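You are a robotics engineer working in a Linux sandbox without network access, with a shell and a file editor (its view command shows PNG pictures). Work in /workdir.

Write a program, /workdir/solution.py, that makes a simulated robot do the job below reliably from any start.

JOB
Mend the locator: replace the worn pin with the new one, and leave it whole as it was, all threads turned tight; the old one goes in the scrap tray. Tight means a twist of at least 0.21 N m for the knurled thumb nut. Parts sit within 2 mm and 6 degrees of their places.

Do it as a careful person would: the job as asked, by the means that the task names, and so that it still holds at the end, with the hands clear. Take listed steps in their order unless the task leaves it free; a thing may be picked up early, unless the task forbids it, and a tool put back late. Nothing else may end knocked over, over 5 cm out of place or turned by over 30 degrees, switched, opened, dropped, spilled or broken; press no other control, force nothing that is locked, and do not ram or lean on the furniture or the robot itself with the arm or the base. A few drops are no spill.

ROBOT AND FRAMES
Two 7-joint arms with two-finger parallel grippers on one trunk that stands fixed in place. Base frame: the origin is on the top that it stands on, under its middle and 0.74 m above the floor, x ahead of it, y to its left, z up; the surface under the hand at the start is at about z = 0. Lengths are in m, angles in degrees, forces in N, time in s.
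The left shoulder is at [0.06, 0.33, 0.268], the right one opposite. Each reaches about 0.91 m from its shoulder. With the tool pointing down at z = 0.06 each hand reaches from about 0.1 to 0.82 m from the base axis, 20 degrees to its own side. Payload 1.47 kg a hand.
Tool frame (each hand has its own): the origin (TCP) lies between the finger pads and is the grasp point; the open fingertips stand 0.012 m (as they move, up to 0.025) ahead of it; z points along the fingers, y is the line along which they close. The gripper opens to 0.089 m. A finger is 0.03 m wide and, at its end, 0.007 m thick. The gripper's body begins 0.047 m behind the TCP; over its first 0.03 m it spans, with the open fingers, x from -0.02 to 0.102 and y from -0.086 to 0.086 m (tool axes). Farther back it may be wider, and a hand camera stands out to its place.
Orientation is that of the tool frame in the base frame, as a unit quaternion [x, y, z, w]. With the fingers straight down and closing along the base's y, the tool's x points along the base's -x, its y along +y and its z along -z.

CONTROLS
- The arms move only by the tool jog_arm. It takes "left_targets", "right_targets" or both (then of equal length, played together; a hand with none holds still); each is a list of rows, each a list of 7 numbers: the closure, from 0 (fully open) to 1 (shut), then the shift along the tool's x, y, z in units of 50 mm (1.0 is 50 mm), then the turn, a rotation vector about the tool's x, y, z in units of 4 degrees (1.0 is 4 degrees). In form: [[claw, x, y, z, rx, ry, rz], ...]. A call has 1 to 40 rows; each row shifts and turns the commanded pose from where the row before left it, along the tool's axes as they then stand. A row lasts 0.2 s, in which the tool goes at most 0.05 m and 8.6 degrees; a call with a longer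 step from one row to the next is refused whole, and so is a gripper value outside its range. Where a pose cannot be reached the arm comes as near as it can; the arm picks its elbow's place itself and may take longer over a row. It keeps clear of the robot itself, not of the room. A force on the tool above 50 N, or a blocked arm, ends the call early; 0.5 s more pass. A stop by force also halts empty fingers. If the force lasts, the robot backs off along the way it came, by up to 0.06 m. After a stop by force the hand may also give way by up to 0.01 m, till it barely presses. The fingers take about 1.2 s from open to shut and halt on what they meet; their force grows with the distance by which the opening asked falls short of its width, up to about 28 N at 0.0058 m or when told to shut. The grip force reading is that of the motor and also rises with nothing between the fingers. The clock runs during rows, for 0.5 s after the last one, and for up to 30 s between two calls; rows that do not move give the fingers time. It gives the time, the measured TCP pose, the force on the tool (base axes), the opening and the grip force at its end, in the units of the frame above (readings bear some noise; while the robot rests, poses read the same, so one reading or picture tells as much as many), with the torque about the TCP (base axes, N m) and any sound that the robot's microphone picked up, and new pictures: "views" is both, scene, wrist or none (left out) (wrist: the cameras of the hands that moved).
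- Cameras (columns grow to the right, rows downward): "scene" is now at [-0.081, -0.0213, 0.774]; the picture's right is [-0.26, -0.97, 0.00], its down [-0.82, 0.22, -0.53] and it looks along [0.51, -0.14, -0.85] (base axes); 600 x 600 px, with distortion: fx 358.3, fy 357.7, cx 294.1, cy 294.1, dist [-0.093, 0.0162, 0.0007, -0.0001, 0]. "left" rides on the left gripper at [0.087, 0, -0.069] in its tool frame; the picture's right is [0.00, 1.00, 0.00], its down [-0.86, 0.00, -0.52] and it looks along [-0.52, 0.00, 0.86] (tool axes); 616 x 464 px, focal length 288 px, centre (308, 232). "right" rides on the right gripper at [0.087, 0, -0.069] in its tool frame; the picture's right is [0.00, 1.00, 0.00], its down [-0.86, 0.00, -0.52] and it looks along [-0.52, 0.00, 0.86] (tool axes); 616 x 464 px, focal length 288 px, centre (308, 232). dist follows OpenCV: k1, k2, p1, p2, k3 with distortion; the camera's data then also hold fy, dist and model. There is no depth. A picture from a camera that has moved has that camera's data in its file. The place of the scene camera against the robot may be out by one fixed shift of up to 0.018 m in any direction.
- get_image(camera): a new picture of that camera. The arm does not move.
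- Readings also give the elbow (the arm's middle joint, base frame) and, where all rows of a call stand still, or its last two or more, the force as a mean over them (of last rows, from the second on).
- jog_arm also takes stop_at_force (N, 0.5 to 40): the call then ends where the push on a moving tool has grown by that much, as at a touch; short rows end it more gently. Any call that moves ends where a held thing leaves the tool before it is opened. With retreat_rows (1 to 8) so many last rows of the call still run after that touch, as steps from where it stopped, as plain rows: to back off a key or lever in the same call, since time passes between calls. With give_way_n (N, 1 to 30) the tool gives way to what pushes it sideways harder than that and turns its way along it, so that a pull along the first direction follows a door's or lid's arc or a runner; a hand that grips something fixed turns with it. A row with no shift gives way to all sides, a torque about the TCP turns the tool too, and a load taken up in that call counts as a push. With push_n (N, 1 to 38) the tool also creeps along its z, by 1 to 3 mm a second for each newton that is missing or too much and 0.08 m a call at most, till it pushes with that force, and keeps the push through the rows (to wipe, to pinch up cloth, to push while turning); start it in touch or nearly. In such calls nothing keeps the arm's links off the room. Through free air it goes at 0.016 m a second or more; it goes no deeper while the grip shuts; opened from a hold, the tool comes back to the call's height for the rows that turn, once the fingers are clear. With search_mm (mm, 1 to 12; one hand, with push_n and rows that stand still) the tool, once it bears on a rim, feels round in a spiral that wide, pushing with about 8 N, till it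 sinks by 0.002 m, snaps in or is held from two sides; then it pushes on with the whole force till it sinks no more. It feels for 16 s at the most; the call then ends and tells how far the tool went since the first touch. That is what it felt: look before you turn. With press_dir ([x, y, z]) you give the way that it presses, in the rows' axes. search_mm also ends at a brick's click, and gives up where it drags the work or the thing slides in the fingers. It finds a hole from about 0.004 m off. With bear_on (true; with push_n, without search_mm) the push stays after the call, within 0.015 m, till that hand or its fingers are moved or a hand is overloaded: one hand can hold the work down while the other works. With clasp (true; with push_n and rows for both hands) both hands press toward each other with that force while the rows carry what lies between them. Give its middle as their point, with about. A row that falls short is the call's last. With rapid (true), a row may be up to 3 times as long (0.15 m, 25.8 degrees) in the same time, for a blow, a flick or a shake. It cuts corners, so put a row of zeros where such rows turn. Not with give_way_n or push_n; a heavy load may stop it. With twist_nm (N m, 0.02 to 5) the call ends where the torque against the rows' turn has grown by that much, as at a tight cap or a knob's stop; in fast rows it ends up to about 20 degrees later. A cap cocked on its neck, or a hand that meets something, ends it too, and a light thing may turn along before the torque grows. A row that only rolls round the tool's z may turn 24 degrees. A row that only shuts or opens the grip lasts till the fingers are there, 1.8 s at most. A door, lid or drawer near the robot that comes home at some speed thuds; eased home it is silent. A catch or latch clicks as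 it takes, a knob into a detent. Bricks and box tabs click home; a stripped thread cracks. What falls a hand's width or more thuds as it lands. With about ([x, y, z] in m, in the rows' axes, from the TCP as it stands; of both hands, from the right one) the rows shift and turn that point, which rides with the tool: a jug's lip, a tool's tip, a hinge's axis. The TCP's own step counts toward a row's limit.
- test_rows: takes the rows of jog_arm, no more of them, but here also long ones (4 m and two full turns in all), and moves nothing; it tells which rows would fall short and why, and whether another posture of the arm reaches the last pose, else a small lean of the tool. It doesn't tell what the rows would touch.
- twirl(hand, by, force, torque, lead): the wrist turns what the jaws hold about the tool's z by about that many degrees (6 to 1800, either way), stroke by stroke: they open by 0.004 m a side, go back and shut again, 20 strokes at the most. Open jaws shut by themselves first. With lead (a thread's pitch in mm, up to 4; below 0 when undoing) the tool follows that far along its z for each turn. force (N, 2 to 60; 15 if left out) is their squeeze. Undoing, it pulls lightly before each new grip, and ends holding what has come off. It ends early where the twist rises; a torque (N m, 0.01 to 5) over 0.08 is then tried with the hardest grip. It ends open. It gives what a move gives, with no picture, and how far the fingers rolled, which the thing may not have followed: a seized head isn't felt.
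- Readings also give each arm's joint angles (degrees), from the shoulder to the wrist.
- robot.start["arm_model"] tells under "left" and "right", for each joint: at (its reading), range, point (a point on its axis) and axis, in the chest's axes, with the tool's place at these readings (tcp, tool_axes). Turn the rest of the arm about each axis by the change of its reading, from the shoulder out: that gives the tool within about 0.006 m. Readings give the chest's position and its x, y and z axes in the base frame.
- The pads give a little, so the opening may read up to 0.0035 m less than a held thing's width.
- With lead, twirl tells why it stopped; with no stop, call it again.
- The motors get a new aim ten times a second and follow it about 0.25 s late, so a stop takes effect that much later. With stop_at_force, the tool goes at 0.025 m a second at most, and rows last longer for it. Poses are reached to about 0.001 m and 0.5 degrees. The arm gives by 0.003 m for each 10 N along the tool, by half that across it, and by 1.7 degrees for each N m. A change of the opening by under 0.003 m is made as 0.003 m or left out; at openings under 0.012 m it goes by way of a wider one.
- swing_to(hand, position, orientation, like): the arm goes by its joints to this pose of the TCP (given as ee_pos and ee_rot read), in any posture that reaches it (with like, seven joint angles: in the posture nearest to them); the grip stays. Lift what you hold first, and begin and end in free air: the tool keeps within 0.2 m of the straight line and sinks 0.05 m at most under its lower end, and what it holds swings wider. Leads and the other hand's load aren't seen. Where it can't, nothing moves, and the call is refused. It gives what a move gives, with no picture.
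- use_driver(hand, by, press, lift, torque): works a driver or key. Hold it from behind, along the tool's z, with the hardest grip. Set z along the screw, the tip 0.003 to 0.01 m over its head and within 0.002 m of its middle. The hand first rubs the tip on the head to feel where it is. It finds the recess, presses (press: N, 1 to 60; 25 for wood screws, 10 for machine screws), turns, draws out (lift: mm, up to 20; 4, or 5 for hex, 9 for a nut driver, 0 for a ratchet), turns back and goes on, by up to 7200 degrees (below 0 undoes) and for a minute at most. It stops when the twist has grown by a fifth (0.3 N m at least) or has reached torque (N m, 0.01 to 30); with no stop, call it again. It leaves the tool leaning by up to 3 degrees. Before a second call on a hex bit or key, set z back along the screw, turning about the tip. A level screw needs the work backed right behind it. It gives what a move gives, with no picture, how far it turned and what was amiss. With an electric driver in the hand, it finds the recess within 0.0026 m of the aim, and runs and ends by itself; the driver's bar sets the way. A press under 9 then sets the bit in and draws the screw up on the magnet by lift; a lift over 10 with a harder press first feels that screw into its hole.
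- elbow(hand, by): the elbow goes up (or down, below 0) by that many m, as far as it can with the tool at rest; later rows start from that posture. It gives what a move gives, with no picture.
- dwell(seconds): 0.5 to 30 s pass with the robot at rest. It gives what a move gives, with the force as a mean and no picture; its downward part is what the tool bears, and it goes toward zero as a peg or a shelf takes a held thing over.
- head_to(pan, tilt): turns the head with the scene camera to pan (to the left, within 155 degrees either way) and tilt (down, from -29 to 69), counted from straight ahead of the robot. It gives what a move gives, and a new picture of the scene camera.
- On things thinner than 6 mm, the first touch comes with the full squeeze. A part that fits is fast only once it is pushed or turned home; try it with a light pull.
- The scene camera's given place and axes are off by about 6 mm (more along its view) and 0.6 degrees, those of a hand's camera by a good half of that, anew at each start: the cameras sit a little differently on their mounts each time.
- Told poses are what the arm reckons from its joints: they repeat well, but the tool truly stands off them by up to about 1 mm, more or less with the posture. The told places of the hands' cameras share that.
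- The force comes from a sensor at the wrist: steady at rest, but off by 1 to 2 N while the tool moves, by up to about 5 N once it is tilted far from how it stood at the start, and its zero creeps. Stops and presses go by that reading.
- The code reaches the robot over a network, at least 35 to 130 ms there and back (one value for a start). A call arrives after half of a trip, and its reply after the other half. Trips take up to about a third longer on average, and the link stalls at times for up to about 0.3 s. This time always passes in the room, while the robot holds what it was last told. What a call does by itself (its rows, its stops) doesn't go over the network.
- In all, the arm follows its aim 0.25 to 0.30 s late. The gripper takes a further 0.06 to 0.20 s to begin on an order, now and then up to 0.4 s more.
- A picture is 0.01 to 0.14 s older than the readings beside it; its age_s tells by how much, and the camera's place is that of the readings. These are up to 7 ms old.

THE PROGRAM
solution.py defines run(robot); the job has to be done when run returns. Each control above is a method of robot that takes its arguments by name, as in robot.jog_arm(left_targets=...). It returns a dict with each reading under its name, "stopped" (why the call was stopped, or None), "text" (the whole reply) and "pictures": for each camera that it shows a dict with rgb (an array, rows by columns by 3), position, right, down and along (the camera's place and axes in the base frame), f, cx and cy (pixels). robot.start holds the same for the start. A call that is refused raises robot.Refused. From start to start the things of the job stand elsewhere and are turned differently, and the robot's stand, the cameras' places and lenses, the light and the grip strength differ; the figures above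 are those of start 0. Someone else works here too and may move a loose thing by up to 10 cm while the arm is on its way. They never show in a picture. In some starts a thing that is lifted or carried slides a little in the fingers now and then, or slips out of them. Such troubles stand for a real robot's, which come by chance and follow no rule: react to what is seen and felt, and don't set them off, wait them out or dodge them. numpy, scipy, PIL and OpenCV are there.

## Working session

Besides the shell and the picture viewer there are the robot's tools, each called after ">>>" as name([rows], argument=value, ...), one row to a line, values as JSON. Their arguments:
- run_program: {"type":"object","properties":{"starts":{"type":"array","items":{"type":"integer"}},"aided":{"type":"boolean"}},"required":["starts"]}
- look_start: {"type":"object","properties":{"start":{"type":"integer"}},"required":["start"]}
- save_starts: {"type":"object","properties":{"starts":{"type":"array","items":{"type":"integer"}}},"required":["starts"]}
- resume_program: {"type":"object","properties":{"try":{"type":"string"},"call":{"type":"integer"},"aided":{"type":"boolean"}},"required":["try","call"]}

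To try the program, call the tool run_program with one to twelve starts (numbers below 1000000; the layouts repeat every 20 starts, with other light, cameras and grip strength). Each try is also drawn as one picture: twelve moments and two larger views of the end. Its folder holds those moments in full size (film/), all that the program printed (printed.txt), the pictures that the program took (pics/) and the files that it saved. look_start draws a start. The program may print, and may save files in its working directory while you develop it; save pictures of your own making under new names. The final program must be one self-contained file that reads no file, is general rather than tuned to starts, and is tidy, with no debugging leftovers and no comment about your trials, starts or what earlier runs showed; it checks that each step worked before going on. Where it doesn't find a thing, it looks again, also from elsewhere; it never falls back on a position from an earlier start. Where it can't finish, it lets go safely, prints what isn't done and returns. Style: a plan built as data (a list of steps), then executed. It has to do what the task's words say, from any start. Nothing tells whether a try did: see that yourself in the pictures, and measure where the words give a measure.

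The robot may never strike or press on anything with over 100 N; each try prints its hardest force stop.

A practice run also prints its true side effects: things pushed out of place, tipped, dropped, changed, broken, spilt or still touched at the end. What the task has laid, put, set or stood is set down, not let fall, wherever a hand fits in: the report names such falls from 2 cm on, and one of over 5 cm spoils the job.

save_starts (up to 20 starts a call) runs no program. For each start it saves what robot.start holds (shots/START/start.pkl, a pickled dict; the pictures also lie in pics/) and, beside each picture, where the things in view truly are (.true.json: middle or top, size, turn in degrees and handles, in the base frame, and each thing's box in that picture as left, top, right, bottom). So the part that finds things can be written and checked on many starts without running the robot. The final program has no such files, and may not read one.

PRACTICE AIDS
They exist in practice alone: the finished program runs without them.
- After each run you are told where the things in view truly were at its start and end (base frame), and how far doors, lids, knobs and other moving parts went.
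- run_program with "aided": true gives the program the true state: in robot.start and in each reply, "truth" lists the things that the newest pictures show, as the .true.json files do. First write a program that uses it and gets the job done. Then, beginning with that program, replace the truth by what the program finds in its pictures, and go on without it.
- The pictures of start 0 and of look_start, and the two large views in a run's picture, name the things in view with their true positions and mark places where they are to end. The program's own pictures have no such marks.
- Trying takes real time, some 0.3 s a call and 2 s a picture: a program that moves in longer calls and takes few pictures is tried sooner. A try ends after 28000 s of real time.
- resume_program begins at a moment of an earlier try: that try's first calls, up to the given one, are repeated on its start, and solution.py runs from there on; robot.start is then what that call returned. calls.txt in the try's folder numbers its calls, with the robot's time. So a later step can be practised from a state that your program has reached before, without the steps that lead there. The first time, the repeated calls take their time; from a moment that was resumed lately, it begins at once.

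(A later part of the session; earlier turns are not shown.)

```bash
cd /workdir; sed -n 400,800p dev/p4_job.py; cat dev/p5_plan.py
```

```text
        if hand.feel(stance.at[2] - hand.aim.at[2], 5, 0.005) and hand.pose.at[2] > stance.at[2] + 0.003:
            raise Trouble(f"the fingers met something on their way to the {part.name}")
        hand.settle(stance, 0.0008)
        hand.open_to(0)
        if abs(hand.opening - part.width + 0.001) > 0.004:
            part.lost = True
            raise Trouble(f"the fingers did not close on the {part.name}")
        self.note_grip(hand, part, part.pose)
        lift = self.above(hand, hand.stance).at[2] - hand.aim.at[2]
        if hand.feel(lift, 20, 0.005):
            raise Trouble(f"the {part.name} sticks")
        part.seated = False
        self.check_grip(part)

    def note_grip(self, hand, part, pose):
        """Works out how a part that stood at this pose lies in the jaws that have just shut on it."""
        grip = compose(invert(hand.pose), pose)
        if part.is_bar:
            across = grip.axes[:, 1] * np.sign(grip.axes[1, 1])
            squaring = np.degrees(np.cross(across, [0, 1, 0]))
        else:
            squaring = np.degrees(np.cross(grip.axes[:, 2], grip.axes[:, 2] * [1, 0, 1]))
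        part.grip = nudged(grip, [0, -apply(grip, part.hold)[1], 0, *squaring], part.hold)
        part.hand, hand.part, part.bad_grasps = hand, part, []
        if not part.is_bar and not part.seated:
            part.grip, _ = held_pose(self.look(hand), part, fresh=True)

    def check_grip(self, part):
        """Makes sure that the part is still held, and measures how it has slid; False if that is not seen well."""
        if part.hand.opening < part.width - 0.006:
            raise Trouble(f"the {part.name} slipped out of the fingers")
        view = self.look(part.hand)
        grip, share = held_pose(view, part)
        pose = compose(view.tool, grip)
        is_clear = shows_bore(view, pose) if part.is_nut and lean_of(pose) < 20 else share > part.clarity
        if is_clear:
            part.grip = grip
        return is_clear

    def insist_on_grip(self, part):
        if not self.check_grip(part):
            self.set_down(part)
            part.lost = True
            raise Trouble(f"the {part.name} did not sit properly in the fingers")

    def stance_for(self, part, point, roll, tilt):
        """The stance that brings the held part's foot over the point, and its lowest edge to the point's height."""
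        pose = compose(Pose(attitude(roll, tilt), np.zeros(3)), part.grip)
        return Stance(point - at_height(pose.at, apply(pose, part.corners)[:, 2].min()), roll, tilt)

    def foot(self, part):
        """The height of the held part's lowest edge."""
        return apply(compose(part.hand.pose, part.grip), part.corners)[:, 2].min()

    def let_go(self, part):
        hand = part.hand
        part.pose, part.hand, hand.part = compose(hand.pose, part.grip), None, None
        hand.open_to(part.width + (0.007 if part.is_nut and part.seated else 0.016))
        hand.glide(self.above(hand, hand.stance), step=0.015)

    def free_spots(self, part):
        """Places on the table with room for the part and the hand, best first."""
        hand, heights, cells = part.hand, self.heights(), self.chart.cells
        room = ndimage.distance_transform_edt(heights < 0.002) * Chart.CELL - np.abs(part.corners[:, :2]).max()
        space = ndimage.distance_transform_edt(heights < 0.06) * Chart.CELL
        brink = ndimage.distance_transform_edt(~self.chart.beside_table()) * Chart.CELL
        score = (2 * np.minimum(space, 0.21) + 3 * np.minimum(room, 0.06) + 1.5 * np.minimum(brink, 0.12)
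                 - 0.25 * np.linalg.norm(cells - self.locator.at[:2], axis=-1) - 3 * np.maximum(0.25 - cells[..., 0], 0)
                 - 3 * np.maximum(np.abs(hand.reach(cells) - 0.44) - 0.12, 0))
        score[room < 0.015] = -np.inf
        for _ in range(20):
            best = np.unravel_index(score.argmax(), score.shape)
            if np.isfinite(score[best]):
                yield np.r_[cells[best], 0]
            score[np.linalg.norm(cells - cells[best], axis=-1) < 0.05] = -np.inf

    def landing(self, part, stances):
        """The first of the stances for leaving the part that is clear and in reach."""
        heights, body = ndimage.maximum_filter(self.heights(), 3), body_cloud(part.width + 0.03)
        for stance in stances:
            if self.chart.headroom(heights, body, stance) > 0.002 and self.can_get_to(part.hand, raised(stance, 0.003)):
                return stance
        raise Trouble(f"there is no place to leave the {part.name}")

    def lower(self, part, level):
        """Lowers the held part until it or the fingers touch, and lets go."""
        self.check_grip(part)
        part.hand.feel(level - 0.012 - self.foot(part), 3)
        if self.foot(part) > level + 0.014:
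            raise Trouble(f"something is in the way under the {part.name}")
        self.let_go(part)
        part.pose = laid(part, part.pose, level)

    def set_down(self, part, swing=0):
        """Leaves the held part on a free place of the table, as near to upright as it can, turned by about `swing`."""
        hand, spots = part.hand, list(self.free_spots(part))
        tilts = [tilt for _, tilt in self.resting_tilts(part, part.grip) if tilt >= TABLE_TILTS[0]] + [0]
        stance = self.landing(part, (
            self.stance_for(part, point, roll, tilt) for tilt, point in product(tilts, spots) for roll in
            sorted(hand.rolls_like(hand.roll, point, 45), key=lambda roll: abs(wrap(roll - hand.roll - swing)))))
        self.travel(hand, raised(stance, 0.015))
        self.lower(part, 0.0)
        part.lost = not self.confirm(self.look(hand), part)

    def fetch(self, part):
        """Ends with the part held so that it can be fitted; rights it on the table if need be."""
        for swing in (0, 0, 180, 90, -90):
            if not part.hand:
                self.take(part)
            lack, tilt = (self.resting_tilts(part, part.grip) + [(1, 0)])[0]
            aside, slant = (0.012, 6) if part.is_bar else (0.002, 3)
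            if lack == 0 and (part.is_pin or abs(apply(part.grip, part.hold)[0]) < aside and abs(tilt) < slant):
                return tilt
            self.set_down(part, swing)
        raise Trouble(f"the {part.name} could not be taken squarely")

    # ------------------------------------------------------------ nuts

    def grip_nut(self, nut, wrist):
        """Grips a nut on its stud with the wrist wound that far in the way of tightening.

        Gives the hand, and the twist that its wrist read with the jaws still open.
        """
        hand = self.hands_for(self.locator.at)[0]
        axis = apply(hand.locator, nut.seat.at)
        stance = Stance(at_height(axis, STROKE_Z), hand.roll_at(axis, wrist * hand.side), 0)
        hand.open_to(STROKE_OPENING)
        if np.linalg.norm(hand.aim.at - stance.at) > 0.01:
            self.travel(hand, raised(stance, 0.045)._replace(roll=hand.roll_at(axis, -60)))
            hand.twist(stance.roll - hand.roll)
            hand.settle(raised(stance, 0.025))
            if hand.feel(-0.025, 5):
                raise Trouble(f"the fingers met something on their way to the {nut.name}")
        else:
            hand.twist(stance.roll - hand.roll)
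        hand.settle(stance, 0.0008)
        idle = hand.reading("torque")[2]
        hand.open_to(0)
        if abs(hand.opening - nut.width + 0.001) > 0.004:
            raise Trouble(f"the fingers did not close on the {nut.name}")
        return hand, idle

    def comes_off(self, hand, level):
        """Pulls lightly on the gripped nut, which the tool holds at about this level."""
        hand.glide(raised(hand.stance, level + 0.003 - hand.aim.at[2]), step=0.002)
        return hand.pose.at[2] > level + 0.0018

    def unscrew(self, nut):
        """Turns a nut off its stud, and ends holding it."""
        for _ in range(14):
            hand, _ = self.grip_nut(nut, STROKE / 2)
            level = hand.pose.at[2] + PITCH * STROKE / 360
            if hand.twist(-STROKE, -PITCH * STROKE / 360):
                raise Trouble(f"the {nut.name} does not turn")
            if self.comes_off(hand, level):
                axis = apply(hand.locator, nut.seat.at)
                self.note_grip(hand, nut, placed(*axis[:2], THREAD_START + hand.pose.at[2] - level))
                nut.seated = False
                hand.glide(raised(hand.stance, 0.012), step=0.004)
                hand.twist(hand.roll_at(axis, -70) - hand.roll)
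                hand.glide(self.above(hand, hand.stance))
                self.check_grip(nut)
                return
        raise Trouble(f"the {nut.name} does not come off")

    def start_nut(self, nut):
        """Sets a held nut on its stud and turns until the thread has caught."""
        hand = nut.hand
        axis = apply(hand.locator, nut.seat.at)
        roll = hand.roll_at(axis, -STROKE / 2 * hand.side)
        self.travel(hand, self.above(hand, self.stance_for(nut, at_height(axis, STUD_TOP), roll, 0)))
        for attempt in range(3):
            self.insist_on_grip(nut)
            hand.settle(self.stance_for(nut, at_height(axis, STUD_TOP + 0.003), roll, 0))
            hand.feel(THREAD_START - 0.008 - self.foot(nut), 2.5, 0.002)
            if attempt or self.foot(nut) > STUD_TOP - 0.001:
                hand.grope()
            level = hand.pose.at[2] - PITCH * STROKE / 360
            hand.glide(raised(hand.stance, -0.001))
            hand.twist(STROKE, PITCH * STROKE / 360, twist_nm=0.15)
            if not self.comes_off(hand, level):
                nut.pose, nut.seated, nut.hand, hand.part = compose(self.locator, nut.seat), True, None, None
                return hand.open_to(STROKE_OPENING)
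            hand.glide(raised(hand.stance, 0.015), step=0.005)
            hand.twist(roll - hand.roll)
        self.set_down(nut)
        raise Trouble(f"the {nut.name} does not catch on its thread")

    def run_down(self, nut):
        """Turns a nut down its stud, stroke by stroke, until the twist rises."""
        for _ in range(14):
            hand, _ = self.grip_nut(nut, -STROKE / 2)
            if hand.twist(STROKE, PITCH * STROKE / 360, twist_nm=0.1):
                return
        raise Trouble(f"the {nut.name} does not draw tight")

    def tighten(self, nut):
        """Turns a nut on in small steps until the wrist, at rest, feels a firm twist; less will do if the jaws slip."""
        (hand, idle), twist = self.grip_nut(nut, -70), 0.0
        for wanted in [FIRM] * 22 + [TIGHT + 0.05] * 14:
            hand.twist(5 if twist < 0.12 else 3)
            twist = hand.reading("torque")[2] - idle
            if twist >= wanted:
                break
        hand.open_to(STROKE_OPENING)
        hand.glide(raised(hand.stance, 0.045), step=0.015)
        if twist < wanted:
            raise Trouble(f"the {nut.name} is not tight")
        if self.rise(hand, nut) > 0.002:
            self.unscrew(nut)
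            raise Trouble(f"the {nut.name} jammed before it was down")

    # ------------------------------------------------------------ steps

    def take_off(self, name):
        """Takes a part off the locator and leaves it on the table."""
        part = self.parts[name]
        if part.lost:
            self.search(part)
        if part.seated and part.is_nut:
            self.unscrew(part)
        elif not part.hand and self.chart.lookup(self.heights(without=part), apply(part.pose, part.body)).any():
            self.take(part)
        if part.hand:
            self.set_down(part)

    def scrap(self, name):
        """Lays a pin in the scrap tray, unless it is seen to lie there."""
        pin = self.parts[name]
        if pin.hand or pin.seated or not self.shows_in_tray(pin):
            self.hover_over_tray(pin, self.fetch(pin))
            self.lower(pin, TRAY_FLOOR)
            if not self.shows_in_tray(pin):
                raise Trouble(f"the {pin.name} is not seen in the tray")

    def hover_over_tray(self, pin, tilt):
        """Brings the middle of the held pin over that of the tray, along the tray if there is room for the hand."""
        hand = pin.hand
        for _ in range(4):
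            tray = self.tray
            rolls = [roll for askew in (0, 30, -30, 60, -60, 90)
                     for roll in hand.rolls_like(askew - heading(tray.axes[:, 0]), tray.at, 180)]
            halves = [attitude(roll, tilt) @ pin.grip.axes[:, 2] * [0.045, 0.045, 0] for roll in rolls]
            stance = self.landing(pin, (self.stance_for(pin, at_height(tray.at, TRAY_FLOOR) - half, roll, tilt)
                                        for roll, half in zip(rolls, halves)))
            self.travel(hand, self.above(hand, stance, 0.04))
            hover = hand.aim
            self.find_tray(hand)
            if hand.aim is hover and np.abs(apply(self.tray, TRAY_INSIDE) - apply(tray, TRAY_INSIDE)).max() < 0.005:
                return
        raise Trouble("the scrap tray is not where it seemed to be")

    def shows_in_tray(self, pin):
        """Whether a dark patch of the pin's size shows on the tray's floor; if not, the pin counts as lost."""
        hand = self.hands_for(self.tray.at)[0]
        for wrist in (-70, -140, 20):
            stance = Stance(at_height(self.tray.at, 0.16), hand.roll_at(self.tray.at, wrist), 0)
            self.travel(hand, self.above(hand, stance))
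            if 0.04 < self.find_tray(hand).share_of("dark", Shape("dark", [TRAY_INSIDE]), self.tray) < 0.2:
                return True
        pin.lost = True
        return False

    def put_on(self, name):
        """Fits the pin, the plate or the block."""
        part = self.parts[name]
        if part.lost:
            self.search(part)
        if not part.seated:
            stance = self.hover_over_seat(part, self.fetch(part))
            self.insist_on_grip(part)
            tilt = self.resting_tilts(part, part.grip)[0][1]
            rim = at_height(compose(part.hand.locator, part.seat).at, PIN_TOP if part.is_bar else POST_TOP)
            part.hand.settle(self.stance_for(part, rim + 0.003 * UP, stance.roll, tilt))
            self.slide_home(part)
            part.seated = True
            self.let_go(part)
            part.pose = compose(self.locator, part.seat)
        self.check_seat(part)

    def hover_over_seat(self, part, tilt):
        """Brings a held part over the locator, a bar the way round that it was if the arm allows."""
        hand = part.hand
        seat = compose(hand.locator, part.seat)
        if part.is_bar:
            length = attitude(0, tilt) @ part.grip.axes[:, 0]
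            rolls = [roll for half in (0, 180) for roll in
                     hand.rolls_like(half + heading(length) - heading(seat.axes[:, 0]), seat.at, 360)]
        else:
            rolls = hand.rolls_like(-heading(seat.axes[:, 0]), seat.at, 180 if abs(tilt) < 6 else 30)
        stance = self.landing(part, (self.stance_for(part, seat.at + 0.002 * UP, roll, tilt) for roll in rolls))
        self.travel(hand, self.above(hand, stance, 0.012))
        return stance

    def slide_home(self, part):
        """Eases the held part down to its seat, groping for the way wherever it catches."""
        hand, level = part.hand, part.seat.at[2]
        hand.feel(level - 0.003 - self.foot(part), 4)
        for _ in range(3):
            if self.foot(part) > level + 0.0018:
                hand.grope()
        if self.foot(part) > level + 0.0018:
            raise Trouble(f"the {part.name} does not go right down")

    def screw_on(self, name):
        """Screws a nut on and tightens it; one that has been tightened before is only tried again."""
        nut = self.parts[name]
        if not nut.seated:
            self.fetch(nut)
            self.start_nut(nut)
        if nut not in self.tightened:
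            self.run_down(nut)
        self.tightened.discard(nut)
        self.tighten(nut)
        self.tightened.add(nut)

    def rise(self, hand, part):
        """How far a part on the locator stands over its seat; looks again from other sides if it is not seen well."""
        seat = compose(hand.locator, part.seat)
        others = [(other.shape, compose(hand.locator, other.seat)) for other in self.parts.values()
                  if other.seated and other is not part]
        rises = []
        for wrist in (None, -120, -20, 80):
            if wrist or np.linalg.norm((hand.aim.at - seat.at)[:2]) > 0.05:
                self.travel(hand, Stance(at_height(seat.at, 0.21), hand.roll_at(seat.at, wrist or -70), 0))
            rise, share = seated_rise(self.look(hand), part, seat, others)
            if share > 0.4:
                if abs(rise) < 0.002:
                    return rise
                rises.append(rise)
        if not rises:
            raise Trouble(f"the {part.name} is not seen on the locator")
        return np.median(rises)

    def check_seat(self, part):
        if abs(self.rise(self.hands_for(self.locator.at)[0], part)) > 0.002:
            raise Trouble(f"the {part.name} does not sit down in its place")

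    def withdraw(self):
        for hand in self.hands:
            self.park(hand)

    def stand_back(self):
        """Leaves on the table whatever is still held, and takes the hands clear."""
        self.recover()
        for hand in self.hands:
            if hand.part:
                self.set_down(hand.part)
        self.withdraw()

    def recover(self):
        """After trouble: notes what has been lost, lets go of what is stuck, and gets the hands clear."""
        for hand in self.hands:
            part = hand.part
            if part and hand.opening < part.width - 0.006:
                part.pose, part.hand, hand.part = compose(hand.pose, part.grip), None, None
                part.lost, part.seated = True, False
            if not hand.parked:
                hand.adopt_pose()
                if not hand.part and hand.closure > 0.9:
                    hand.open_to(hand.opening + 0.008)
                if hand.feel(self.above(hand, hand.stance).at[2] - hand.aim.at[2], 20) and hand.part:
                    part.seated, part.lost = part.is_nut, not part.is_nut
                    self.let_go(part)


# ---------------------------------------------------------------- the plan

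Step = namedtuple("Step", "aim skill arguments")

PLAN = [
    Step("find the locator, the new pin and the scrap tray", Job.survey, ()),
    Step("take off the first nut", Job.take_off, ("first nut",)),
    Step("take off the second nut", Job.take_off, ("second nut",)),
    Step("take off the rest block", Job.take_off, ("rest block",)),
    Step("take off the keeper plate", Job.take_off, ("keeper plate",)),
    Step("lay the worn pin in the scrap tray", Job.scrap, ("worn pin",)),
    Step("fit the new pin", Job.put_on, ("new pin",)),
    Step("fit the keeper plate", Job.put_on, ("keeper plate",)),
    Step("fit the rest block", Job.put_on, ("rest block",)),
    Step("screw on the first nut", Job.screw_on, ("first nut",)),
    Step("screw on the second nut", Job.screw_on, ("second nut",)),
    Step("make sure that the first nut is still tight", Job.screw_on, ("first nut",)),
    Step("make sure that the worn pin still lies in the tray", Job.scrap, ("worn pin",)),
    Step("take the hands clear", Job.withdraw, ()),
]
GIVE_UP = Step("let go safely", Job.stand_back, ())
ATTEMPTS = 8


def carry_out(job, step):
    """Does a step, trying again after trouble, now and then from a fresh start; False if it could not be done."""
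    for attempt in range(ATTEMPTS):
        try:
            if attempt % 3 == 2:
                job.stand_back()
            elif attempt:
                job.recover()
            step.skill(job, *step.arguments)
            return True
        except (Trouble, job.robot.Refused) as trouble:
            print(f"{step.aim}: {trouble}")
    return False


def run(robot):
    job = Job(robot)
    for number, step in enumerate(PLAN):
        if not carry_out(job, step):
            carry_out(job, GIVE_UP)
            print("Not done: " + "; ".join(left.aim for left in PLAN[number:]))
            return
    print("The locator is mended.")
```

```bash
cd /workdir; cat dev/hooks.py dev/drops2.py dev/lefty.py dev/log.sh dev/ev.sh dev/resume.sh dev/rep.py; ls runs | tail -20
```

```text
# ======== DEV HOOKS
import json as _json, sys as _sys, time as _time
np.set_printoptions(precision=4, suppress=True, linewidth=200)
_f=lambda v,k=1:'('+' '.join(f'{x:.{k}f}' for x in v)+')'
_T=[0]; _TR={}
def _log(*a):
    with open('moves.txt','a') as o: print(f'[{_T[0]:.0f}]',*a,file=o)
def _who(k=3):
    fr=_sys._getframe(2); out=[]
    while fr and len(out)<k:
        n=fr.f_code.co_name
        if n=='carry_out': break
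        if n not in ('jog','follow','glide','look','<lambda>','<genexpr>') and n[0]!='_': out.append(n)
        fr=fr.f_back
    return '<'.join(out)
def _jog(s,rows,_j=Hand.jog,**kw):
    st='EXC'
    try:
        st=_j(s,rows,**kw); return st
    finally:
        r=s.reply; n=s.name; _T[0]=r['time']
        _log(f"{_who()} {n[0]} {_f(s.pose.at*1000)} r{wrap(90-heading(s.pose.axes[:,1])):.1f} t{np.degrees(np.arctan2(s.pose.axes[2,0],-s.pose.axes[2,2])):.1f} F{_f(r[n+'_force'])} T{r[n+'_torque'][2]:.2f} w{s.opening*1000:.1f} q{_f(r[n+'_joint angles'],0)} {str(r['stopped'] or '')[:32]} {' '.join(l[:80] for l in r['text'].splitlines() if 'sound' in l or 'heard' in l)}")
Hand.jog=_jog
_n=[0]
def _look(s):
    r=s.robot.get_image(camera=s.name); p=r['pictures'][s.name]; _n[0]+=1
    v=View(s.camera,p,s.pose.at,s.opening); v.number=_n[0]; v.truth=r.get('truth')
    cv2.imwrite(f'v{_n[0]:03d}.png',np.ascontiguousarray(p['rgb'][...,::-1]))
    held=s.part and dict(name=s.part.name,axes=s.part.grip.axes.tolist(),at=s.part.grip.at.tolist())
    with open('views.jsonl','a') as o:
        print(_json.dumps(dict(n=_n[0],who=_who(),hand=s.name,time=_T[0],at=list(s.pose.at),opening=s.opening,mount=list(s.camera.mount),held=held,loc=s.locator and [*s.locator.at,heading(s.locator.axes[:,0])],pic={k:(np.asarray(x).tolist()) for k,x in p.items() if k!='rgb'},truth=r.get('truth'))),file=o)
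    _log(f"VIEW {_n[0]} {_who()}")
    return v
Hand.look=_look
def _can(s,st,_c=Hand.can_follow):
    ok=_c(s,st)
    if not ok: _log('CANNOT',s.name,_f(np.hstack(st[-1]),3),_who())
    return ok
Hand.can_follow=_can
def _err(view,part,pose):
    key={'brass':'pin' if part.is_pin else 'nut','blue':'plate','dark':'worn','grey':'block'}[part.shape.colour]
    if key=='pin': key='new pin'
    c=apply(pose,[0,0,part.corners[:,2].max()/2]); ts=[t for t in (view.truth or []) if key in t['name']]
    if not ts: return ''
    t=min(ts,key=lambda t:np.linalg.norm(t['centre']-c))
    return f"ERR{_f((c-t['centre'])*1000)} yaw{wrap(heading(pose.axes[:,0])-t['yaw'],180):.1f} ttilt{t.get('tilt')}"
_ps=lambda p:f"{_f(p.at*1000)} yaw{heading(p.axes[:,0]):.1f} up{_f(p.axes[:,2],2)}"
def held_pose(view,part,_h=held_pose,**k):
    g,sh=_h(view,part,**k); u=g.axes[:,2]
    _log(f"HELD {part.name} {sh:.2f} d{_f((apply(g,part.hold)-apply(part.grip,part.hold))*1000)} hold{_f(apply(g,part.hold)*1000)} lean{np.degrees(np.arctan2(u[0],-u[2])):.1f}",_err(view,part,compose(view.tool,g)))
    return g,sh
def _confirm(s,view,part,_c=Job.confirm):
    b=part.pose; ok=_c(s,view,part); _log(f"CONFIRM {part.name} {ok} ov{view.overlap(part.shape,part.pose):.2f} sh{_SH[0]:.2f} d{_f((part.pose.at-b.at)*1000)} {_ps(part.pose)}",_err(view,part,part.pose)); return ok
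Job.confirm=_confirm
_SH=[0]
def fit(*a,_fit=fit,**k):
    r=_fit(*a,**k); _SH[0]=r[1]; return r
def seated_rise(view,part,seat,others,_s=seated_rise):
    r=_s(view,part,seat,others); _log(f"SEAT {part.name} rise{r[0]*1000:.1f} sh{r[1]:.2f}",_err(view,part,seat)); return r
def calibrate(views,rough,_c=calibrate):
    r=_c(views,rough); _log('CAL',f'{r.score:.2f}',_ps(r.pose),_f(views[0].camera.mount*[1,1,1,1e3,1e3,1e3],2)); return r
def measure(views,part,point,levels,vac,_m=measure):
    r=_m(views,part,point,levels,vac); _log('MEASURE',part.name,_f(point*1000),_f(np.array(levels)*1000,0),r.pose and f'{r.score:.2f} {_ps(r.pose)} {_err(views[-1],part,r.pose)}'); return r
def _tray(s,view,rough,_c=Job.confirm_tray):
    ok=_c(s,view,rough); _log('TRAY',ok,f'{_SH[0]:.2f}',s.tray and _ps(s.tray)); return ok
Job.confirm_tray=_tray
def carry_out(job,step,_c=carry_out):
    if step not in PLAN: return _c(job,step)
    if PLAN.index(step)<_FROM[0]: return True
    _log('=====',step.aim,'calls',_CALLS[0]); _dump(job,PLAN.index(step)); ok=_c(job,step)
    cv2.imwrite(f'chart{PLAN.index(step):02d}.png',cv2.applyColorMap((job.heights()/.28*255).clip(0,255).astype(np.uint8),cv2.COLORMAP_JET)[::-1,::-1].copy())
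    return ok
def _init(s,m,_i=Trouble.__init__): _i(s,m); _log('TROUBLE',m)
Trouble.__init__=_init
import pickle as _pk, zlib as _z, base64 as _b
_FROM=[0]; _CALLS=[0]; _STATE=[None]
class _R:
    def __init__(s,r): s._r=r; s.start=r.start; s.Refused=r.Refused
    def __getattr__(s,n):
        f=getattr(s._r,n)
        def g(**k): _CALLS[0]+=1; return f(**k)
        return g
_P=lambda p:p and tuple(p); _U=lambda p:p and Pose(*p)
def _dump(j,k):
    st=dict(k=k,calls=_CALLS[0],unseen=j.chart.unseen,poses=[_P(p) for p in (j.locator,j.tray,j.holder)],
      hands=[(h.reply|{'pictures':None},h.shoulder,h.camera.mount,h.camera.table,_P(h.locator),h.parked,h.closure,h.roll,h.tilt,_P(h.aim)) for h in j.hands],
      parts={n:(_P(p.pose),p.seated,p.lost) for n,p in j.parts.items()})
    open(f'state{k:02d}.b64','wb').write(_b.b64encode(_z.compress(_pk.dumps(st))))
def _jinit(j,robot,_i=Job.__init__):
    st=_STATE[0] and _pk.loads(_z.decompress(_b.b64decode(_STATE[0])))
    robot=_R(robot)
    if st:
        robot.start={**st['hands'][0][0],'arm_model':{n:{'point':[[.06,y,0]]} for n,y in (('right',-.33),('left',.33))}}
    _i(j,robot)
    if st:
        _FROM[0]=st['k']; _CALLS[0]=st['calls']; j.chart.unseen=st['unseen']; j.locator,j.tray,j.holder=map(_U,st['poses'])
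        for h,v in zip(j.hands,st['hands']):
            h.reply,h.shoulder,h.camera.mount,h.camera.table,l,h.parked,h.closure,h.roll,h.tilt,a=v; h.locator=_U(l); h.aim=_U(a)
        for n,(p,se,lo) in st['parts'].items(): q=j.parts[n]; q.pose=_U(p); q.seated=se; q.lost=lo
Job.__init__=_jinit

# ======== DEV: induced drops while lifting or hovering over the seat
_RNG=[None]; _EP={'part':None,'kind':None,'z':None,'drops':0}
def _djog(s,rows,_j=Hand.jog,**kw):
    if _RNG[0] is None: _RNG[0]=np.random.default_rng(int(np.asarray(s.robot.start['pictures']['scene']['rgb']).sum()) if s.robot.start.get('pictures') else 1)
    R=_RNG[0]
    if not s.part:
        if not s.parked and _EP['part'] and not _EP['part'].hand: _EP['part']=None
        return _j(s,rows,**kw)
    if _EP['part'] is not s.part:
        on=R.random()<((.3 if s.part.is_bar else .6) if _EP["drops"]<4 else 0)
        _EP.update(part=s.part,kind=on and ('lift' if R.random()<.6 else 'hover'),z=s.aim.at[2]+R.uniform(.012,.07))
    if not _EP['kind'] or 'push_n' in kw or 'twist_nm' in kw: return _j(s,rows,**kw)
    c=1-(s.part.width+.006)/FULL_OPENING; who=_who(4)
    if _EP['kind']=='lift':
        p=s.aim; k=None
        for i,r in enumerate(rows):
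            p=compose(p,Pose(Rotation.from_rotvec(np.array(r[4:])*4,degrees=True).as_matrix(),np.array(r[1:4])*.05))
            if p.at[2]>_EP['z']: k=i; break
        if k is None: return _j(s,rows,**kw)
        _j(s,rows[:k+1],**kw)
    else:
        if not ('settle<put_on' in who or 'settle<start_nut' in who): return _j(s,rows,**kw)
        if R.random()<.5: _j(s,rows,**kw)
    _EP['kind']=None; _EP['drops']+=1
    _j(s,[[c,0,0,0,0,0,0]]*4); _j(s,[[c,0,0,-.1,0,0,0]]*3); _j(s,[[1.,0,0,0,0,0,0]]); s.adopt_pose()
    _log('DROPPED',s.part.name,_f(s.pose.at*1000,0),_who(4)); raise Trouble(f'(induced) drop of {s.part.name}')
Hand.jog=_djog

# ======== DEV: prefer the left hand
def _hf(s,point,_h=Job.hands_for):
    h=_h(s,point)
    return s.hands[::-1] if s.hands[1].reach(point)<.56 else h
Job.hands_for=_hf
#!/bin/bash
# log.sh RUN FROM_PATTERN N [q]: compact log
if [ "$4" = q ]; then f='cat'; else f="sed s/.q(.*)//"; fi
awk "/$2/,0" /workdir/runs/$1/moves.txt | grep -v "^\[[0-9]*\] settle<" | $f | cut -c1-190 | head -${3:-40}
#!/bin/bash
# ev.sh RUN FROM N: events only
awk "/$2/,0" /workdir/runs/$1/moves.txt | grep -E "=====|TROUBLE|DROPPED|CANNOT|HELD|CONFIRM|SEAT|MEASURE|TRAY|heard|find_middle.*XX" | sed 's/ q(.*)//; s/np.float64//g' | cut -c1-170 | head -${3:-40}
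#!/bin/bash
# resume.sh RUN STEP : builds solution.py that goes on from that step; prints the call number
cd /workdir; f=runs/$1/state$(printf %02d $2).b64
echo "_STATE[0]='$(cat $f)'" > /tmp/state.py; dev/build.sh "/tmp/state.py $3"
python -c "
import pickle,zlib,base64;print('call',pickle.loads(zlib.decompress(base64.b64decode(open('$f').read())))['calls'])"
def rep(f,a,b):
    f='/workdir/dev/'+f; s=open(f).read(); assert s.count(a)==1,(f,s.count(a),a[:60]); open(f,'w').write(s.replace(a,b))
def between(f,a,b,new):
    f='/workdir/dev/'+f; s=open(f).read(); assert s.count(a)==1,(f,s.count(a),a[:60]); i=s.index(a); j=s.index(b,i+1) if b else len(s); open(f,'w').write(s[:i]+new+s[j:])
030_start161
030_start162
030_start163
030_start164
030_start165
030_start166
031_start166
032_start162
032_start163
032_start167
032_start168
032_start169
032_start170
032_start171
032_start172
032_start173
032_start174
032_start175
032_start176
033_start0
```

>>> run_program(starts=[163,168,169,177,178,179,180,181], aided=true)

```text
start 163: the program ran to its end; ended at 1057 s after 631 calls; force stops 0; side effects: none; picture: runs/034_start163/film.png
truly, at the start (base frame, m): new pin middle [0.29, 0.35, 0.053], turned -90.0 degrees; blue keeper plate middle [0.235, 0.15, 0.11], turned -90.0 degrees; black rest block middle [0.235, 0.15, 0.127], turned -90.0 degrees; knurled thumb nut middle [0.235, 0.192, 0.141], turned -90.0 degrees; knurled thumb nut middle [0.235, 0.108, 0.141], turned -90.0 degrees; worn pin middle [0.235, 0.15, 0.124], turned -90.0 degrees; loc scrap top [0.284, -0.124, 0.004], turned -112.0 degrees; leaflet middle [0.538, 0.198, 0.133], turned -103.0 degrees; scrap tray middle [0.284, -0.124, 0.018], turned -112.0 degrees
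truly, at the end (base frame, m): new pin middle [0.235, 0.15, 0.124], turned -123.0 degrees; blue keeper plate middle [0.235, 0.15, 0.11], turned -90.0 degrees; black rest block middle [0.235, 0.149, 0.127], turned -89.0 degrees; knurled thumb nut middle [0.235, 0.192, 0.141], turned -18.0 degrees; knurled thumb nut middle [0.235, 0.108, 0.141], turned -126.0 degrees; worn pin middle [0.287, -0.128, 0.013], turned -3.0 degrees; loc scrap top [0.288, -0.127, 0.004], turned -114.0 degrees
take off the rest block: (induced) drop of rest block
take off the keeper plate: (induced) drop of keeper plate
fit the new pin: (induced) drop of new pin
screw on the first nut: (induced) drop of first nut
The locator is mended.

start 168: the program ran to its end; ended at 1666 s after 991 calls; force stops 0; side effects: none; picture: runs/034_start168/film.png
truly, at the start (base frame, m): new pin middle [0.29, 0.15, 0.053], turned -90.0 degrees; blue keeper plate middle [0.235, -0.05, 0.11], turned -90.0 degrees; black rest block middle [0.235, -0.05, 0.127], turned -90.0 degrees; knurled thumb nut middle [0.235, -0.008, 0.141], turned -90.0 degrees; knurled thumb nut middle [0.235, -0.092, 0.141], turned -90.0 degrees; worn pin middle [0.235, -0.05, 0.124], turned -90.0 degrees; loc scrap top [0.325, -0.33, 0.004], turned -76.0 degrees; leaflet middle [0.547, -0.151, 0.133], turned -98.0 degrees; scrap tray middle [0.325, -0.33, 0.018], turned -76.0 degrees
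truly, at the end (base frame, m): new pin middle [0.235, -0.05, 0.124], turned -131.0 degrees; blue keeper plate middle [0.235, -0.049, 0.11], turned -90.0 degrees; black rest block middle [0.235, -0.05, 0.127], turned -90.0 degrees; knurled thumb nut middle [0.252, -0.592, 0.009], turned -156.0 degrees; knurled thumb nut middle [-0.029, -0.053, 0.013], turned -118.0 degrees; worn pin middle [0.323, -0.331, 0.014], turned 176.0 degrees; loc scrap top [0.325, -0.33, 0.004], turned -76.0 degrees; scrap tray middle [0.325, -0.33, 0.018], turned -76.0 degrees
screw on the first nut: (induced) drop of first nut
screw on the first nut: (induced) drop of first nut
screw on the first nut: (induced) drop of first nut
screw on the first nut: the first nut was not found
screw on the first nut: the first nut was not found
screw on the first nut: the first nut was not found
screw on the first nut: the first nut was not found
screw on the first nut: the first nut was not found
Not done: screw on the first nut; screw on the second nut; make sure that the first nut is still tight; make sure that the worn pin still lies in the tray; take the hands clear

start 169: the program ran to its end; ended at 453 s after 282 calls; force stops 0; side effects: none; picture: runs/034_start169/film.png
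truly, at the start (base frame, m): new pin middle [0.39, 0.3, 0.053], turned -90.0 degrees; blue keeper plate middle [0.335, 0.1, 0.11], turned -90.0 degrees; black rest block middle [0.335, 0.1, 0.127], turned -90.0 degrees; knurled thumb nut middle [0.335, 0.142, 0.141], turned -90.0 degrees; knurled thumb nut middle [0.335, 0.058, 0.141], turned -90.0 degrees; worn pin middle [0.335, 0.1, 0.124], turned -90.0 degrees; loc scrap top [0.322, -0.096, 0.004], turned -116.0 degrees; leaflet middle [0.574, 0.178, 0.133], turned -85.0 degrees; scrap tray middle [0.322, -0.096, 0.018], turned -116.0 degrees
truly, at the end (base frame, m): new pin middle [0.39, 0.3, 0.053], turned -90.0 degrees; blue keeper plate middle [0.528, -0.288, 0.006], turned -90.0 degrees; black rest block middle [0.435, -0.438, 0.011], turned -90.0 degrees; knurled thumb nut middle [0.381, -0.312, 0.009], turned -152.0 degrees; knurled thumb nut middle [0.407, -0.227, 0.009], turned -75.0 degrees; worn pin middle [0.322, -0.095, 0.014], turned 136.0 degrees; loc scrap top [0.322, -0.096, 0.004], turned -116.0 degrees; scrap tray middle [0.322, -0.096, 0.018], turned -116.0 degrees
lay the worn pin in the scrap tray: the right arm fell short of its aim
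lay the worn pin in the scrap tray: the right arm fell short of its aim
lay the worn pin in the scrap tray: the right arm fell short of its aim
lay the worn pin in the scrap tray: the right arm fell short of its aim
lay the worn pin in the scrap tray: the right arm fell short of its aim
lay the worn pin in the scrap tray: the right arm fell short of its aim
lay the worn pin in the scrap tray: the right arm fell short of its aim
lay the worn pin in the scrap tray: the right arm fell short of its aim
let go safely: the right arm fell short of its aim
let go safely: the right arm fell short of its aim
let go safely: the right arm fell short of its aim
let go safely: the right arm fell short of its aim
let go safely: the right arm fell short of its aim
let go safely: the right arm fell short of its aim
let go safely: the right arm fell short of its aim
let go safely: the right arm fell short of its aim
Not done: lay the worn pin in the scrap tray; fit the new pin; fit the keeper plate; fit the rest block; screw on the first nut; screw on the second nut; make sure that the first nut is still tight; make sure that the worn pin still lies in the tray; take the hands clear

start 177: the program ran to its end; ended at 1035 s after 626 calls; force stops 0; side effects: none; picture: runs/034_start177/film.png
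truly, at the start (base frame, m): new pin middle [0.34, 0.2, 0.053], turned -90.0 degrees; blue keeper plate middle [0.285, 0.0, 0.11], turned -90.0 degrees; black rest block middle [0.285, 0.0, 0.127], turned -90.0 degrees; knurled thumb nut middle [0.285, 0.042, 0.141], turned -90.0 degrees; knurled thumb nut middle [0.285, -0.042, 0.141], turned -90.0 degrees; worn pin middle [0.285, 0.0, 0.124], turned -90.0 degrees; loc scrap top [0.342, -0.211, 0.004], turned -90.0 degrees; scrap tray middle [0.342, -0.211, 0.018], turned -90.0 degrees; leaflet middle [0.578, -0.036, 0.133], turned -100.0 degrees
truly, at the end (base frame, m): new pin middle [0.285, 0.0, 0.124], turned -139.0 degrees; blue keeper plate middle [0.285, 0.0, 0.11], turned -90.0 degrees; black rest block middle [0.285, -0.001, 0.127], turned -91.0 degrees; knurled thumb nut middle [0.285, 0.042, 0.141], turned 0.0 degrees; knurled thumb nut middle [0.285, -0.042, 0.141], turned 7.0 degrees; worn pin middle [0.347, -0.207, 0.013], turned -171.0 degrees; loc scrap top [0.342, -0.211, 0.004], turned -90.0 degrees; scrap tray middle [0.342, -0.211, 0.018], turned -90.0 degrees
lay the worn pin in the scrap tray: (induced) drop of worn pin
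fit the rest block: (induced) drop of rest block
fit the rest block: (induced) drop of rest block
fit the rest block: (induced) drop of rest block
The locator is mended.

start 178: the program ran to its end; ended at 1059 s after 656 calls; force stops 0; side effects: none; picture: runs/034_start178/film.png
truly, at the start (base frame, m): new pin middle [0.39, 0.25, 0.053], turned -90.0 degrees; blue keeper plate middle [0.335, 0.05, 0.11], turned -90.0 degrees; black rest block middle [0.335, 0.05, 0.127], turned -90.0 degrees; knurled thumb nut middle [0.335, 0.092, 0.141], turned -90.0 degrees; knurled thumb nut middle [0.335, 0.008, 0.141], turned -90.0 degrees; worn pin middle [0.335, 0.05, 0.124], turned -90.0 degrees; loc scrap top [0.298, -0.168, 0.004], turned -105.0 degrees; scrap tray middle [0.298, -0.168, 0.018], turned -105.0 degrees; leaflet middle [0.652, 0.165, 0.133], turned -89.0 degrees
truly, at the end (base frame, m): new pin middle [0.335, 0.05, 0.124], turned -79.0 degrees; blue keeper plate middle [0.335, 0.05, 0.11], turned -90.0 degrees; black rest block middle [0.335, 0.05, 0.127], turned -90.0 degrees; knurled thumb nut middle [0.335, 0.092, 0.141], turned -3.0 degrees; knurled thumb nut middle [0.335, 0.008, 0.141], turned 130.0 degrees; worn pin middle [0.295, -0.169, 0.013], turned 5.0 degrees; loc scrap top [0.298, -0.168, 0.004], turned -105.0 degrees
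take off the first nut: (induced) drop of first nut
take off the first nut: (induced) drop of first nut
fit the new pin: (induced) drop of new pin
screw on the first nut: (induced) drop of first nut
The locator is mended.

start 179: the program ran to its end; ended at 1089 s after 653 calls; force stops 0; side effects: none; picture: runs/034_start179/film.png
truly, at the start (base frame, m): new pin middle [0.34, 0.35, 0.053], turned -90.0 degrees; blue keeper plate middle [0.285, 0.15, 0.11], turned -90.0 degrees; black rest block middle [0.285, 0.15, 0.127], turned -90.0 degrees; knurled thumb nut middle [0.285, 0.192, 0.141], turned -90.0 degrees; knurled thumb nut middle [0.285, 0.108, 0.141], turned -90.0 degrees; worn pin middle [0.285, 0.15, 0.124], turned -90.0 degrees; loc scrap top [0.257, -0.088, 0.004], turned -118.0 degrees; leaflet middle [0.56, 0.095, 0.133], turned -91.0 degrees; scrap tray middle [0.257, -0.088, 0.018], turned -118.0 degrees
truly, at the end (base frame, m): new pin middle [0.285, 0.15, 0.124], turned -104.0 degrees; blue keeper plate middle [0.285, 0.15, 0.11], turned -90.0 degrees; black rest block middle [0.285, 0.149, 0.127], turned -90.0 degrees; knurled thumb nut middle [0.285, 0.192, 0.141], turned 21.0 degrees; knurled thumb nut middle [0.285, 0.108, 0.141], turned 17.0 degrees; worn pin middle [0.257, -0.082, 0.013], turned -15.0 degrees; loc scrap top [0.257, -0.088, 0.004], turned -118.0 degrees
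take off the keeper plate: the right hand lost what it held
lay the worn pin in the scrap tray: (induced) drop of worn pin
fit the new pin: (induced) drop of new pin
fit the new pin: the left hand lost what it held
fit the keeper plate: (induced) drop of keeper plate
fit the keeper plate: (induced) drop of keeper plate
The locator is mended.

start 180: the program ran to its end; ended at 1028 s after 627 calls; force stops 0; side effects: none; picture: runs/034_start180/film.png
truly, at the start (base frame, m): new pin middle [0.34, 0.15, 0.053], turned -90.0 degrees; blue keeper plate middle [0.285, -0.05, 0.11], turned -90.0 degrees; black rest block middle [0.285, -0.05, 0.127], turned -90.0 degrees; knurled thumb nut middle [0.285, -0.008, 0.141], turned -90.0 degrees; knurled thumb nut middle [0.285, -0.092, 0.141], turned -90.0 degrees; worn pin middle [0.285, -0.05, 0.124], turned -90.0 degrees; loc scrap top [0.408, -0.337, 0.004], turned -126.0 degrees; leaflet middle [0.543, 0.077, 0.133], turned -91.0 degrees; scrap tray middle [0.408, -0.337, 0.018], turned -126.0 degrees
truly, at the end (base frame, m): new pin middle [0.285, -0.05, 0.124], turned -148.0 degrees; blue keeper plate middle [0.285, -0.05, 0.11], turned -90.0 degrees; black rest block middle [0.285, -0.05, 0.127], turned -90.0 degrees; knurled thumb nut middle [0.285, -0.008, 0.141], turned 48.0 degrees; knurled thumb nut middle [0.285, -0.092, 0.141], turned -57.0 degrees; worn pin middle [0.41, -0.336, 0.014], turned 127.0 degrees; loc scrap top [0.408, -0.337, 0.004], turned -126.0 degrees; scrap tray middle [0.408, -0.337, 0.018], turned -126.0 degrees
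take off the first nut: (induced) drop of first nut
fit the new pin: (induced) drop of new pin
fit the rest block: (induced) drop of rest block
screw on the first nut: (induced) drop of first nut
screw on the first nut: the fingers met something on their way to the first nut
The locator is mended.

start 181: the program ran to its end; ended at 1079 s after 678 calls; force stops 0; side effects: none; picture: runs/034_start181/film.png
truly, at the start (base frame, m): new pin middle [0.39, 0.25, 0.053], turned -90.0 degrees; blue keeper plate middle [0.335, 0.05, 0.11], turned -90.0 degrees; black rest block middle [0.335, 0.05, 0.127], turned -90.0 degrees; knurled thumb nut middle [0.335, 0.092, 0.141], turned -90.0 degrees; knurled thumb nut middle [0.335, 0.008, 0.141], turned -90.0 degrees; worn pin middle [0.335, 0.05, 0.124], turned -90.0 degrees; loc scrap top [0.434, -0.244, 0.004], turned -74.0 degrees; leaflet middle [0.583, 0.126, 0.133], turned -91.0 degrees; scrap tray middle [0.434, -0.244, 0.018], turned -74.0 degrees
truly, at the end (base frame, m): new pin middle [0.335, 0.05, 0.124], turned -87.0 degrees; blue keeper plate middle [0.335, 0.05, 0.11], turned -90.0 degrees; black rest block middle [0.335, 0.05, 0.127], turned -90.0 degrees; knurled thumb nut middle [0.335, 0.092, 0.141], turned 15.0 degrees; knurled thumb nut middle [0.335, 0.008, 0.141], turned 32.0 degrees; worn pin middle [0.437, -0.243, 0.014], turned 178.0 degrees; loc scrap top [0.434, -0.244, 0.004], turned -74.0 degrees
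take off the first nut: (induced) drop of first nut
take off the rest block: (induced) drop of rest block
fit the new pin: (induced) drop of new pin
fit the new pin: (induced) drop of new pin
The locator is mended.
```

```bash
cd /workdir; dev/log.sh 034_start169 "===== lay the worn" 60 q
```

```text
[385] ===== lay the worn pin in the scrap tray calls 226
[387] open_to<approach<take r (528.0 -286.3 50.2) r90.3 t-0.3 F(0.6 -0.7 -0.3) T0.00 w35.5 q(-5 17 11 128 -6 35 -80)  
[392] travel<approach<take r (331.2 106.1 215.8) r74.7 t-30.0 F(2.3 -2.1 -0.3) T-0.12 w35.5 q(45 32 30 80 -30 99 -28)  
[397] feel<take<fetch r (333.4 107.2 154.0) r75.2 t-30.0 F(2.1 -1.8 0.1) T-0.11 w35.5 q(45 35 29 85 -32 92 -25)  
[400] open_to<take<fetch r (333.2 107.2 154.1) r75.2 t-30.0 F(1.9 -2.1 0.2) T-0.11 w15.2 q(45 35 29 85 -31 92 -25)  
[402] feel<take<fetch r (333.1 107.0 196.9) r75.2 t-30.0 F(2.2 -1.6 -1.1) T-0.11 w15.2 q(45 33 30 81 -30 97 -27)  
[402] VIEW 33 check_grip<take<fetch
[402] HELD worn pin 0.67 d(-0.0 0.0 -0.0) hold(-0.4 0.0 13.0) lean-30.0 ERR(-0.2 0.4 -0.2) yaw-0.2 ttilt0
[407] travel<hover_over_tray<scrap r (315.0 -116.0 88.0) r116.8 t40.2 F(-0.6 0.7 -2.6) T-0.10 w15.2 q(46 -18 -5 167 115 14 -134)  
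[407] VIEW 34 find_tray<hover_over_tray<scrap
[407] TRAY True 0.85 (322.0 -95.9 -0.0) yaw63.6 up(0.00 0.00 1.00)
[408] travel<hover_over_tray<scrap r (310.6 -118.9 87.7) r116.6 t40.2 F(-1.0 0.6 -2.2) T-0.12 w15.2 q(46 -20 -5 168 115 14 -134)  
[408] VIEW 35 find_tray<hover_over_tray<scrap
[408] TRAY True 0.83 (322.1 -96.0 -0.0) yaw63.4 up(0.00 0.00 1.00)
[408] VIEW 36 check_grip<lower<scrap
[408] HELD worn pin 0.63 d(-2.4 0.0 2.8) hold(-2.8 0.0 15.8) lean-29.9 ERR(0.2 -0.7 -3.6) yaw-1.0 ttilt68
[412] feel<lower<scrap r (310.5 -118.2 36.3) r116.6 t40.4 F(-0.6 0.7 -2.5) T-0.09 w15.2 q(39 -5 -3 165 133 24 -157) stopped in row 14 (right hand):  
[414] open_to<let_go<lower r (310.6 -118.3 36.3) r116.6 t40.4 F(-0.8 0.6 -1.3) T-0.11 w32.3 q(39 -5 -3 165 133 24 -157)  
[415] let_go<lower<scrap r (310.3 -118.6 81.2) r116.6 t40.3 F(-0.8 0.6 -1.1) T-0.10 w32.3 q(43 -18 -3 168 119 16 -138)  
[420] park<make_way<travel r (291.9 -350.0 262.3) r114.9 t14.3 F(0.3 0.2 -0.4) T0.00 w32.3 q(98 -80 -44 140 133 -95 -176)  
[420] TROUBLE the right arm fell short of its aim
[420] feel<recover r (291.9 -349.9 262.2) r115.0 t14.2 F(0.1 0.2 -0.4) T-0.01 w32.3 q(98 -80 -44 140 133 -95 -176)  
[422] park<make_way<travel r (291.9 -349.9 262.2) r115.0 t14.2 F(0.2 0.2 -0.3) T0.00 w32.3 q(98 -80 -44 140 133 -95 -176)  
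[422] TROUBLE the right arm fell short of its aim
[422] feel<recover<stand_back r (291.9 -349.9 262.2) r115.0 t14.2 F(0.3 0.1 -0.4) T0.00 w32.3 q(98 -80 -44 140 133 -95 -176)  
[424] park<withdraw<stand_back r (291.1 -350.3 263.1) r115.4 t13.4 F(0.1 -0.2 -0.7) T0.01 w32.3 q(98 -79 -44 140 133 -95 -175)  
[424] TROUBLE the right arm fell short of its aim
[424] feel<recover r (291.1 -350.4 263.0) r115.4 t13.8 F(0.3 -0.3 -0.5) T0.01 w32.3 q(98 -79 -44 140 134 -95 -175)  
[425] park<make_way<travel r (291.1 -350.4 263.0) r115.4 t13.8 F(0.2 -0.1 -0.6) T0.00 w32.3 q(98 -79 -44 140 134 -95 -175)  
[425] TROUBLE the right arm fell short of its aim
[426] feel<recover r (291.1 -350.3 263.0) r115.5 t13.5 F(0.0 -0.2 -0.4) T0.01 w32.3 q(98 -79 -44 140 133 -95 -175)  
[427] park<make_way<travel r (290.2 -351.0 263.9) r115.5 t13.5 F(-0.1 -0.1 -0.5) T0.00 w32.3 q(97 -79 -43 140 134 -95 -175)  
[427] TROUBLE the right arm fell short of its aim
[428] feel<recover<stand_back r (290.2 -351.0 263.9) r115.5 t13.5 F(0.1 -0.1 -0.5) T0.00 w32.3 q(97 -79 -43 140 134 -95 -175)  
[429] park<withdraw<stand_back r (290.1 -350.8 264.9) r115.5 t13.5 F(0.2 0.0 -0.5) T0.01 w32.3 q(98 -79 -43 140 134 -95 -175)  
[429] TROUBLE the right arm fell short of its aim
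[430] feel<recover r (290.0 -350.8 264.8) r115.5 t13.5 F(0.2 0.0 -0.4) T0.01 w32.3 q(98 -79 -43 140 134 -95 -175)  
[431] park<make_way<travel r (289.2 -351.5 264.7) r115.9 t13.1 F(0.2 0.0 -0.4) T0.01 w32.3 q(97 -78 -43 140 134 -95 -175)  
[431] TROUBLE the right arm fell short of its aim
[432] feel<recover r (289.2 -351.4 264.7) r115.9 t13.1 F(0.0 -0.1 -0.3) T0.01 w32.3 q(97 -78 -43 140 134 -95 -175)  
[433] park<make_way<travel r (289.4 -351.3 265.9) r115.9 t13.1 F(0.1 0.0 -0.5) T0.00 w32.3 q(98 -78 -43 139 134 -95 -175)  
[433] TROUBLE the right arm fell short of its aim
[434] feel<recover<stand_back r (289.4 -351.3 265.8) r115.9 t13.1 F(0.1 -0.1 -0.3) T0.00 w32.3 q(98 -78 -43 139 134 -95 -175)  
[435] park<withdraw<stand_back r (289.4 -351.3 265.8) r115.9 t13.1 F(0.1 0.0 -0.4) T0.00 w32.3 q(98 -78 -43 139 134 -95 -175)  
[435] TROUBLE the right arm fell short of its aim
[436] feel<recover r (289.4 -351.3 265.8) r115.9 t13.1 F(0.1 0.0 -0.4) T0.01 w32.3 q(98 -78 -43 139 134 -95 -175)  
[437] feel<recover<stand_back r (289.4 -351.3 265.8) r115.9 t13.1 F(0.1 -0.1 -0.5) T0.00 w32.3 q(98 -78 -43 139 134 -95 -175)  
[438] park<withdraw<stand_back r (288.7 -353.0 266.8) r116.0 t12.8 F(0.3 0.0 -0.7) T0.01 w32.3 q(97 -78 -43 140 134 -95 -175)  
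[438] TROUBLE the right arm fell short of its aim
[439] feel<recover<stand_back r (289.0 -352.7 267.5) r115.9 t13.1 F(0.1 -0.1 -0.2) T0.00 w32.3 q(97 -78 -43 139 134 -95 -175)  
[440] park<withdraw<stand_back r (288.3 -353.3 267.2) r116.5 t13.1 F(0.2 -0.1 -0.8) T0.00 w32.3 q(96 -78 -43 139 134 -94 -175)  
[440] TROUBLE the right arm fell short of its aim
[440] feel<recover r (288.4 -353.3 267.7) r116.5 t13.1 F(0.1 0.0 -0.8) T0.01 w32.3 q(96 -77 -43 139 134 -94 -175)  
[441] feel<recover<stand_back r (288.4 -353.3 267.7) r116.5 t13.1 F(0.1 -0.1 -0.7) T0.01 w32.3 q(96 -78 -43 139 134 -94 -175)  
[442] park<withdraw<stand_back r (288.4 -353.3 267.7) r116.5 t13.1 F(0.1 -0.1 -0.7) T0.01 w32.3 q(96 -78 -43 139 134 -94 -175)  
[442] TROUBLE the right arm fell short of its aim
[443] feel<recover r (288.4 -353.3 267.7) r116.5 t13.1 F(0.1 0.1 -0.8) T0.00 w32.3 q(96 -78 -43 139 134 -94 -175)  
[444] feel<recover<stand_back r (288.4 -353.3 267.7) r116.5 t13.1 F(0.1 -0.1 -0.6) T0.00 w32.3 q(96 -78 -43 139 134 -94 -175)  
[445] park<withdraw<stand_back r (288.3 -353.0 268.6) r116.5 t13.1 F(0.2 -0.1 -0.8) T0.00 w32.3 q(96 -77 -43 139 135 -95 -176)  
[445] TROUBLE the right arm fell short of its aim
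```

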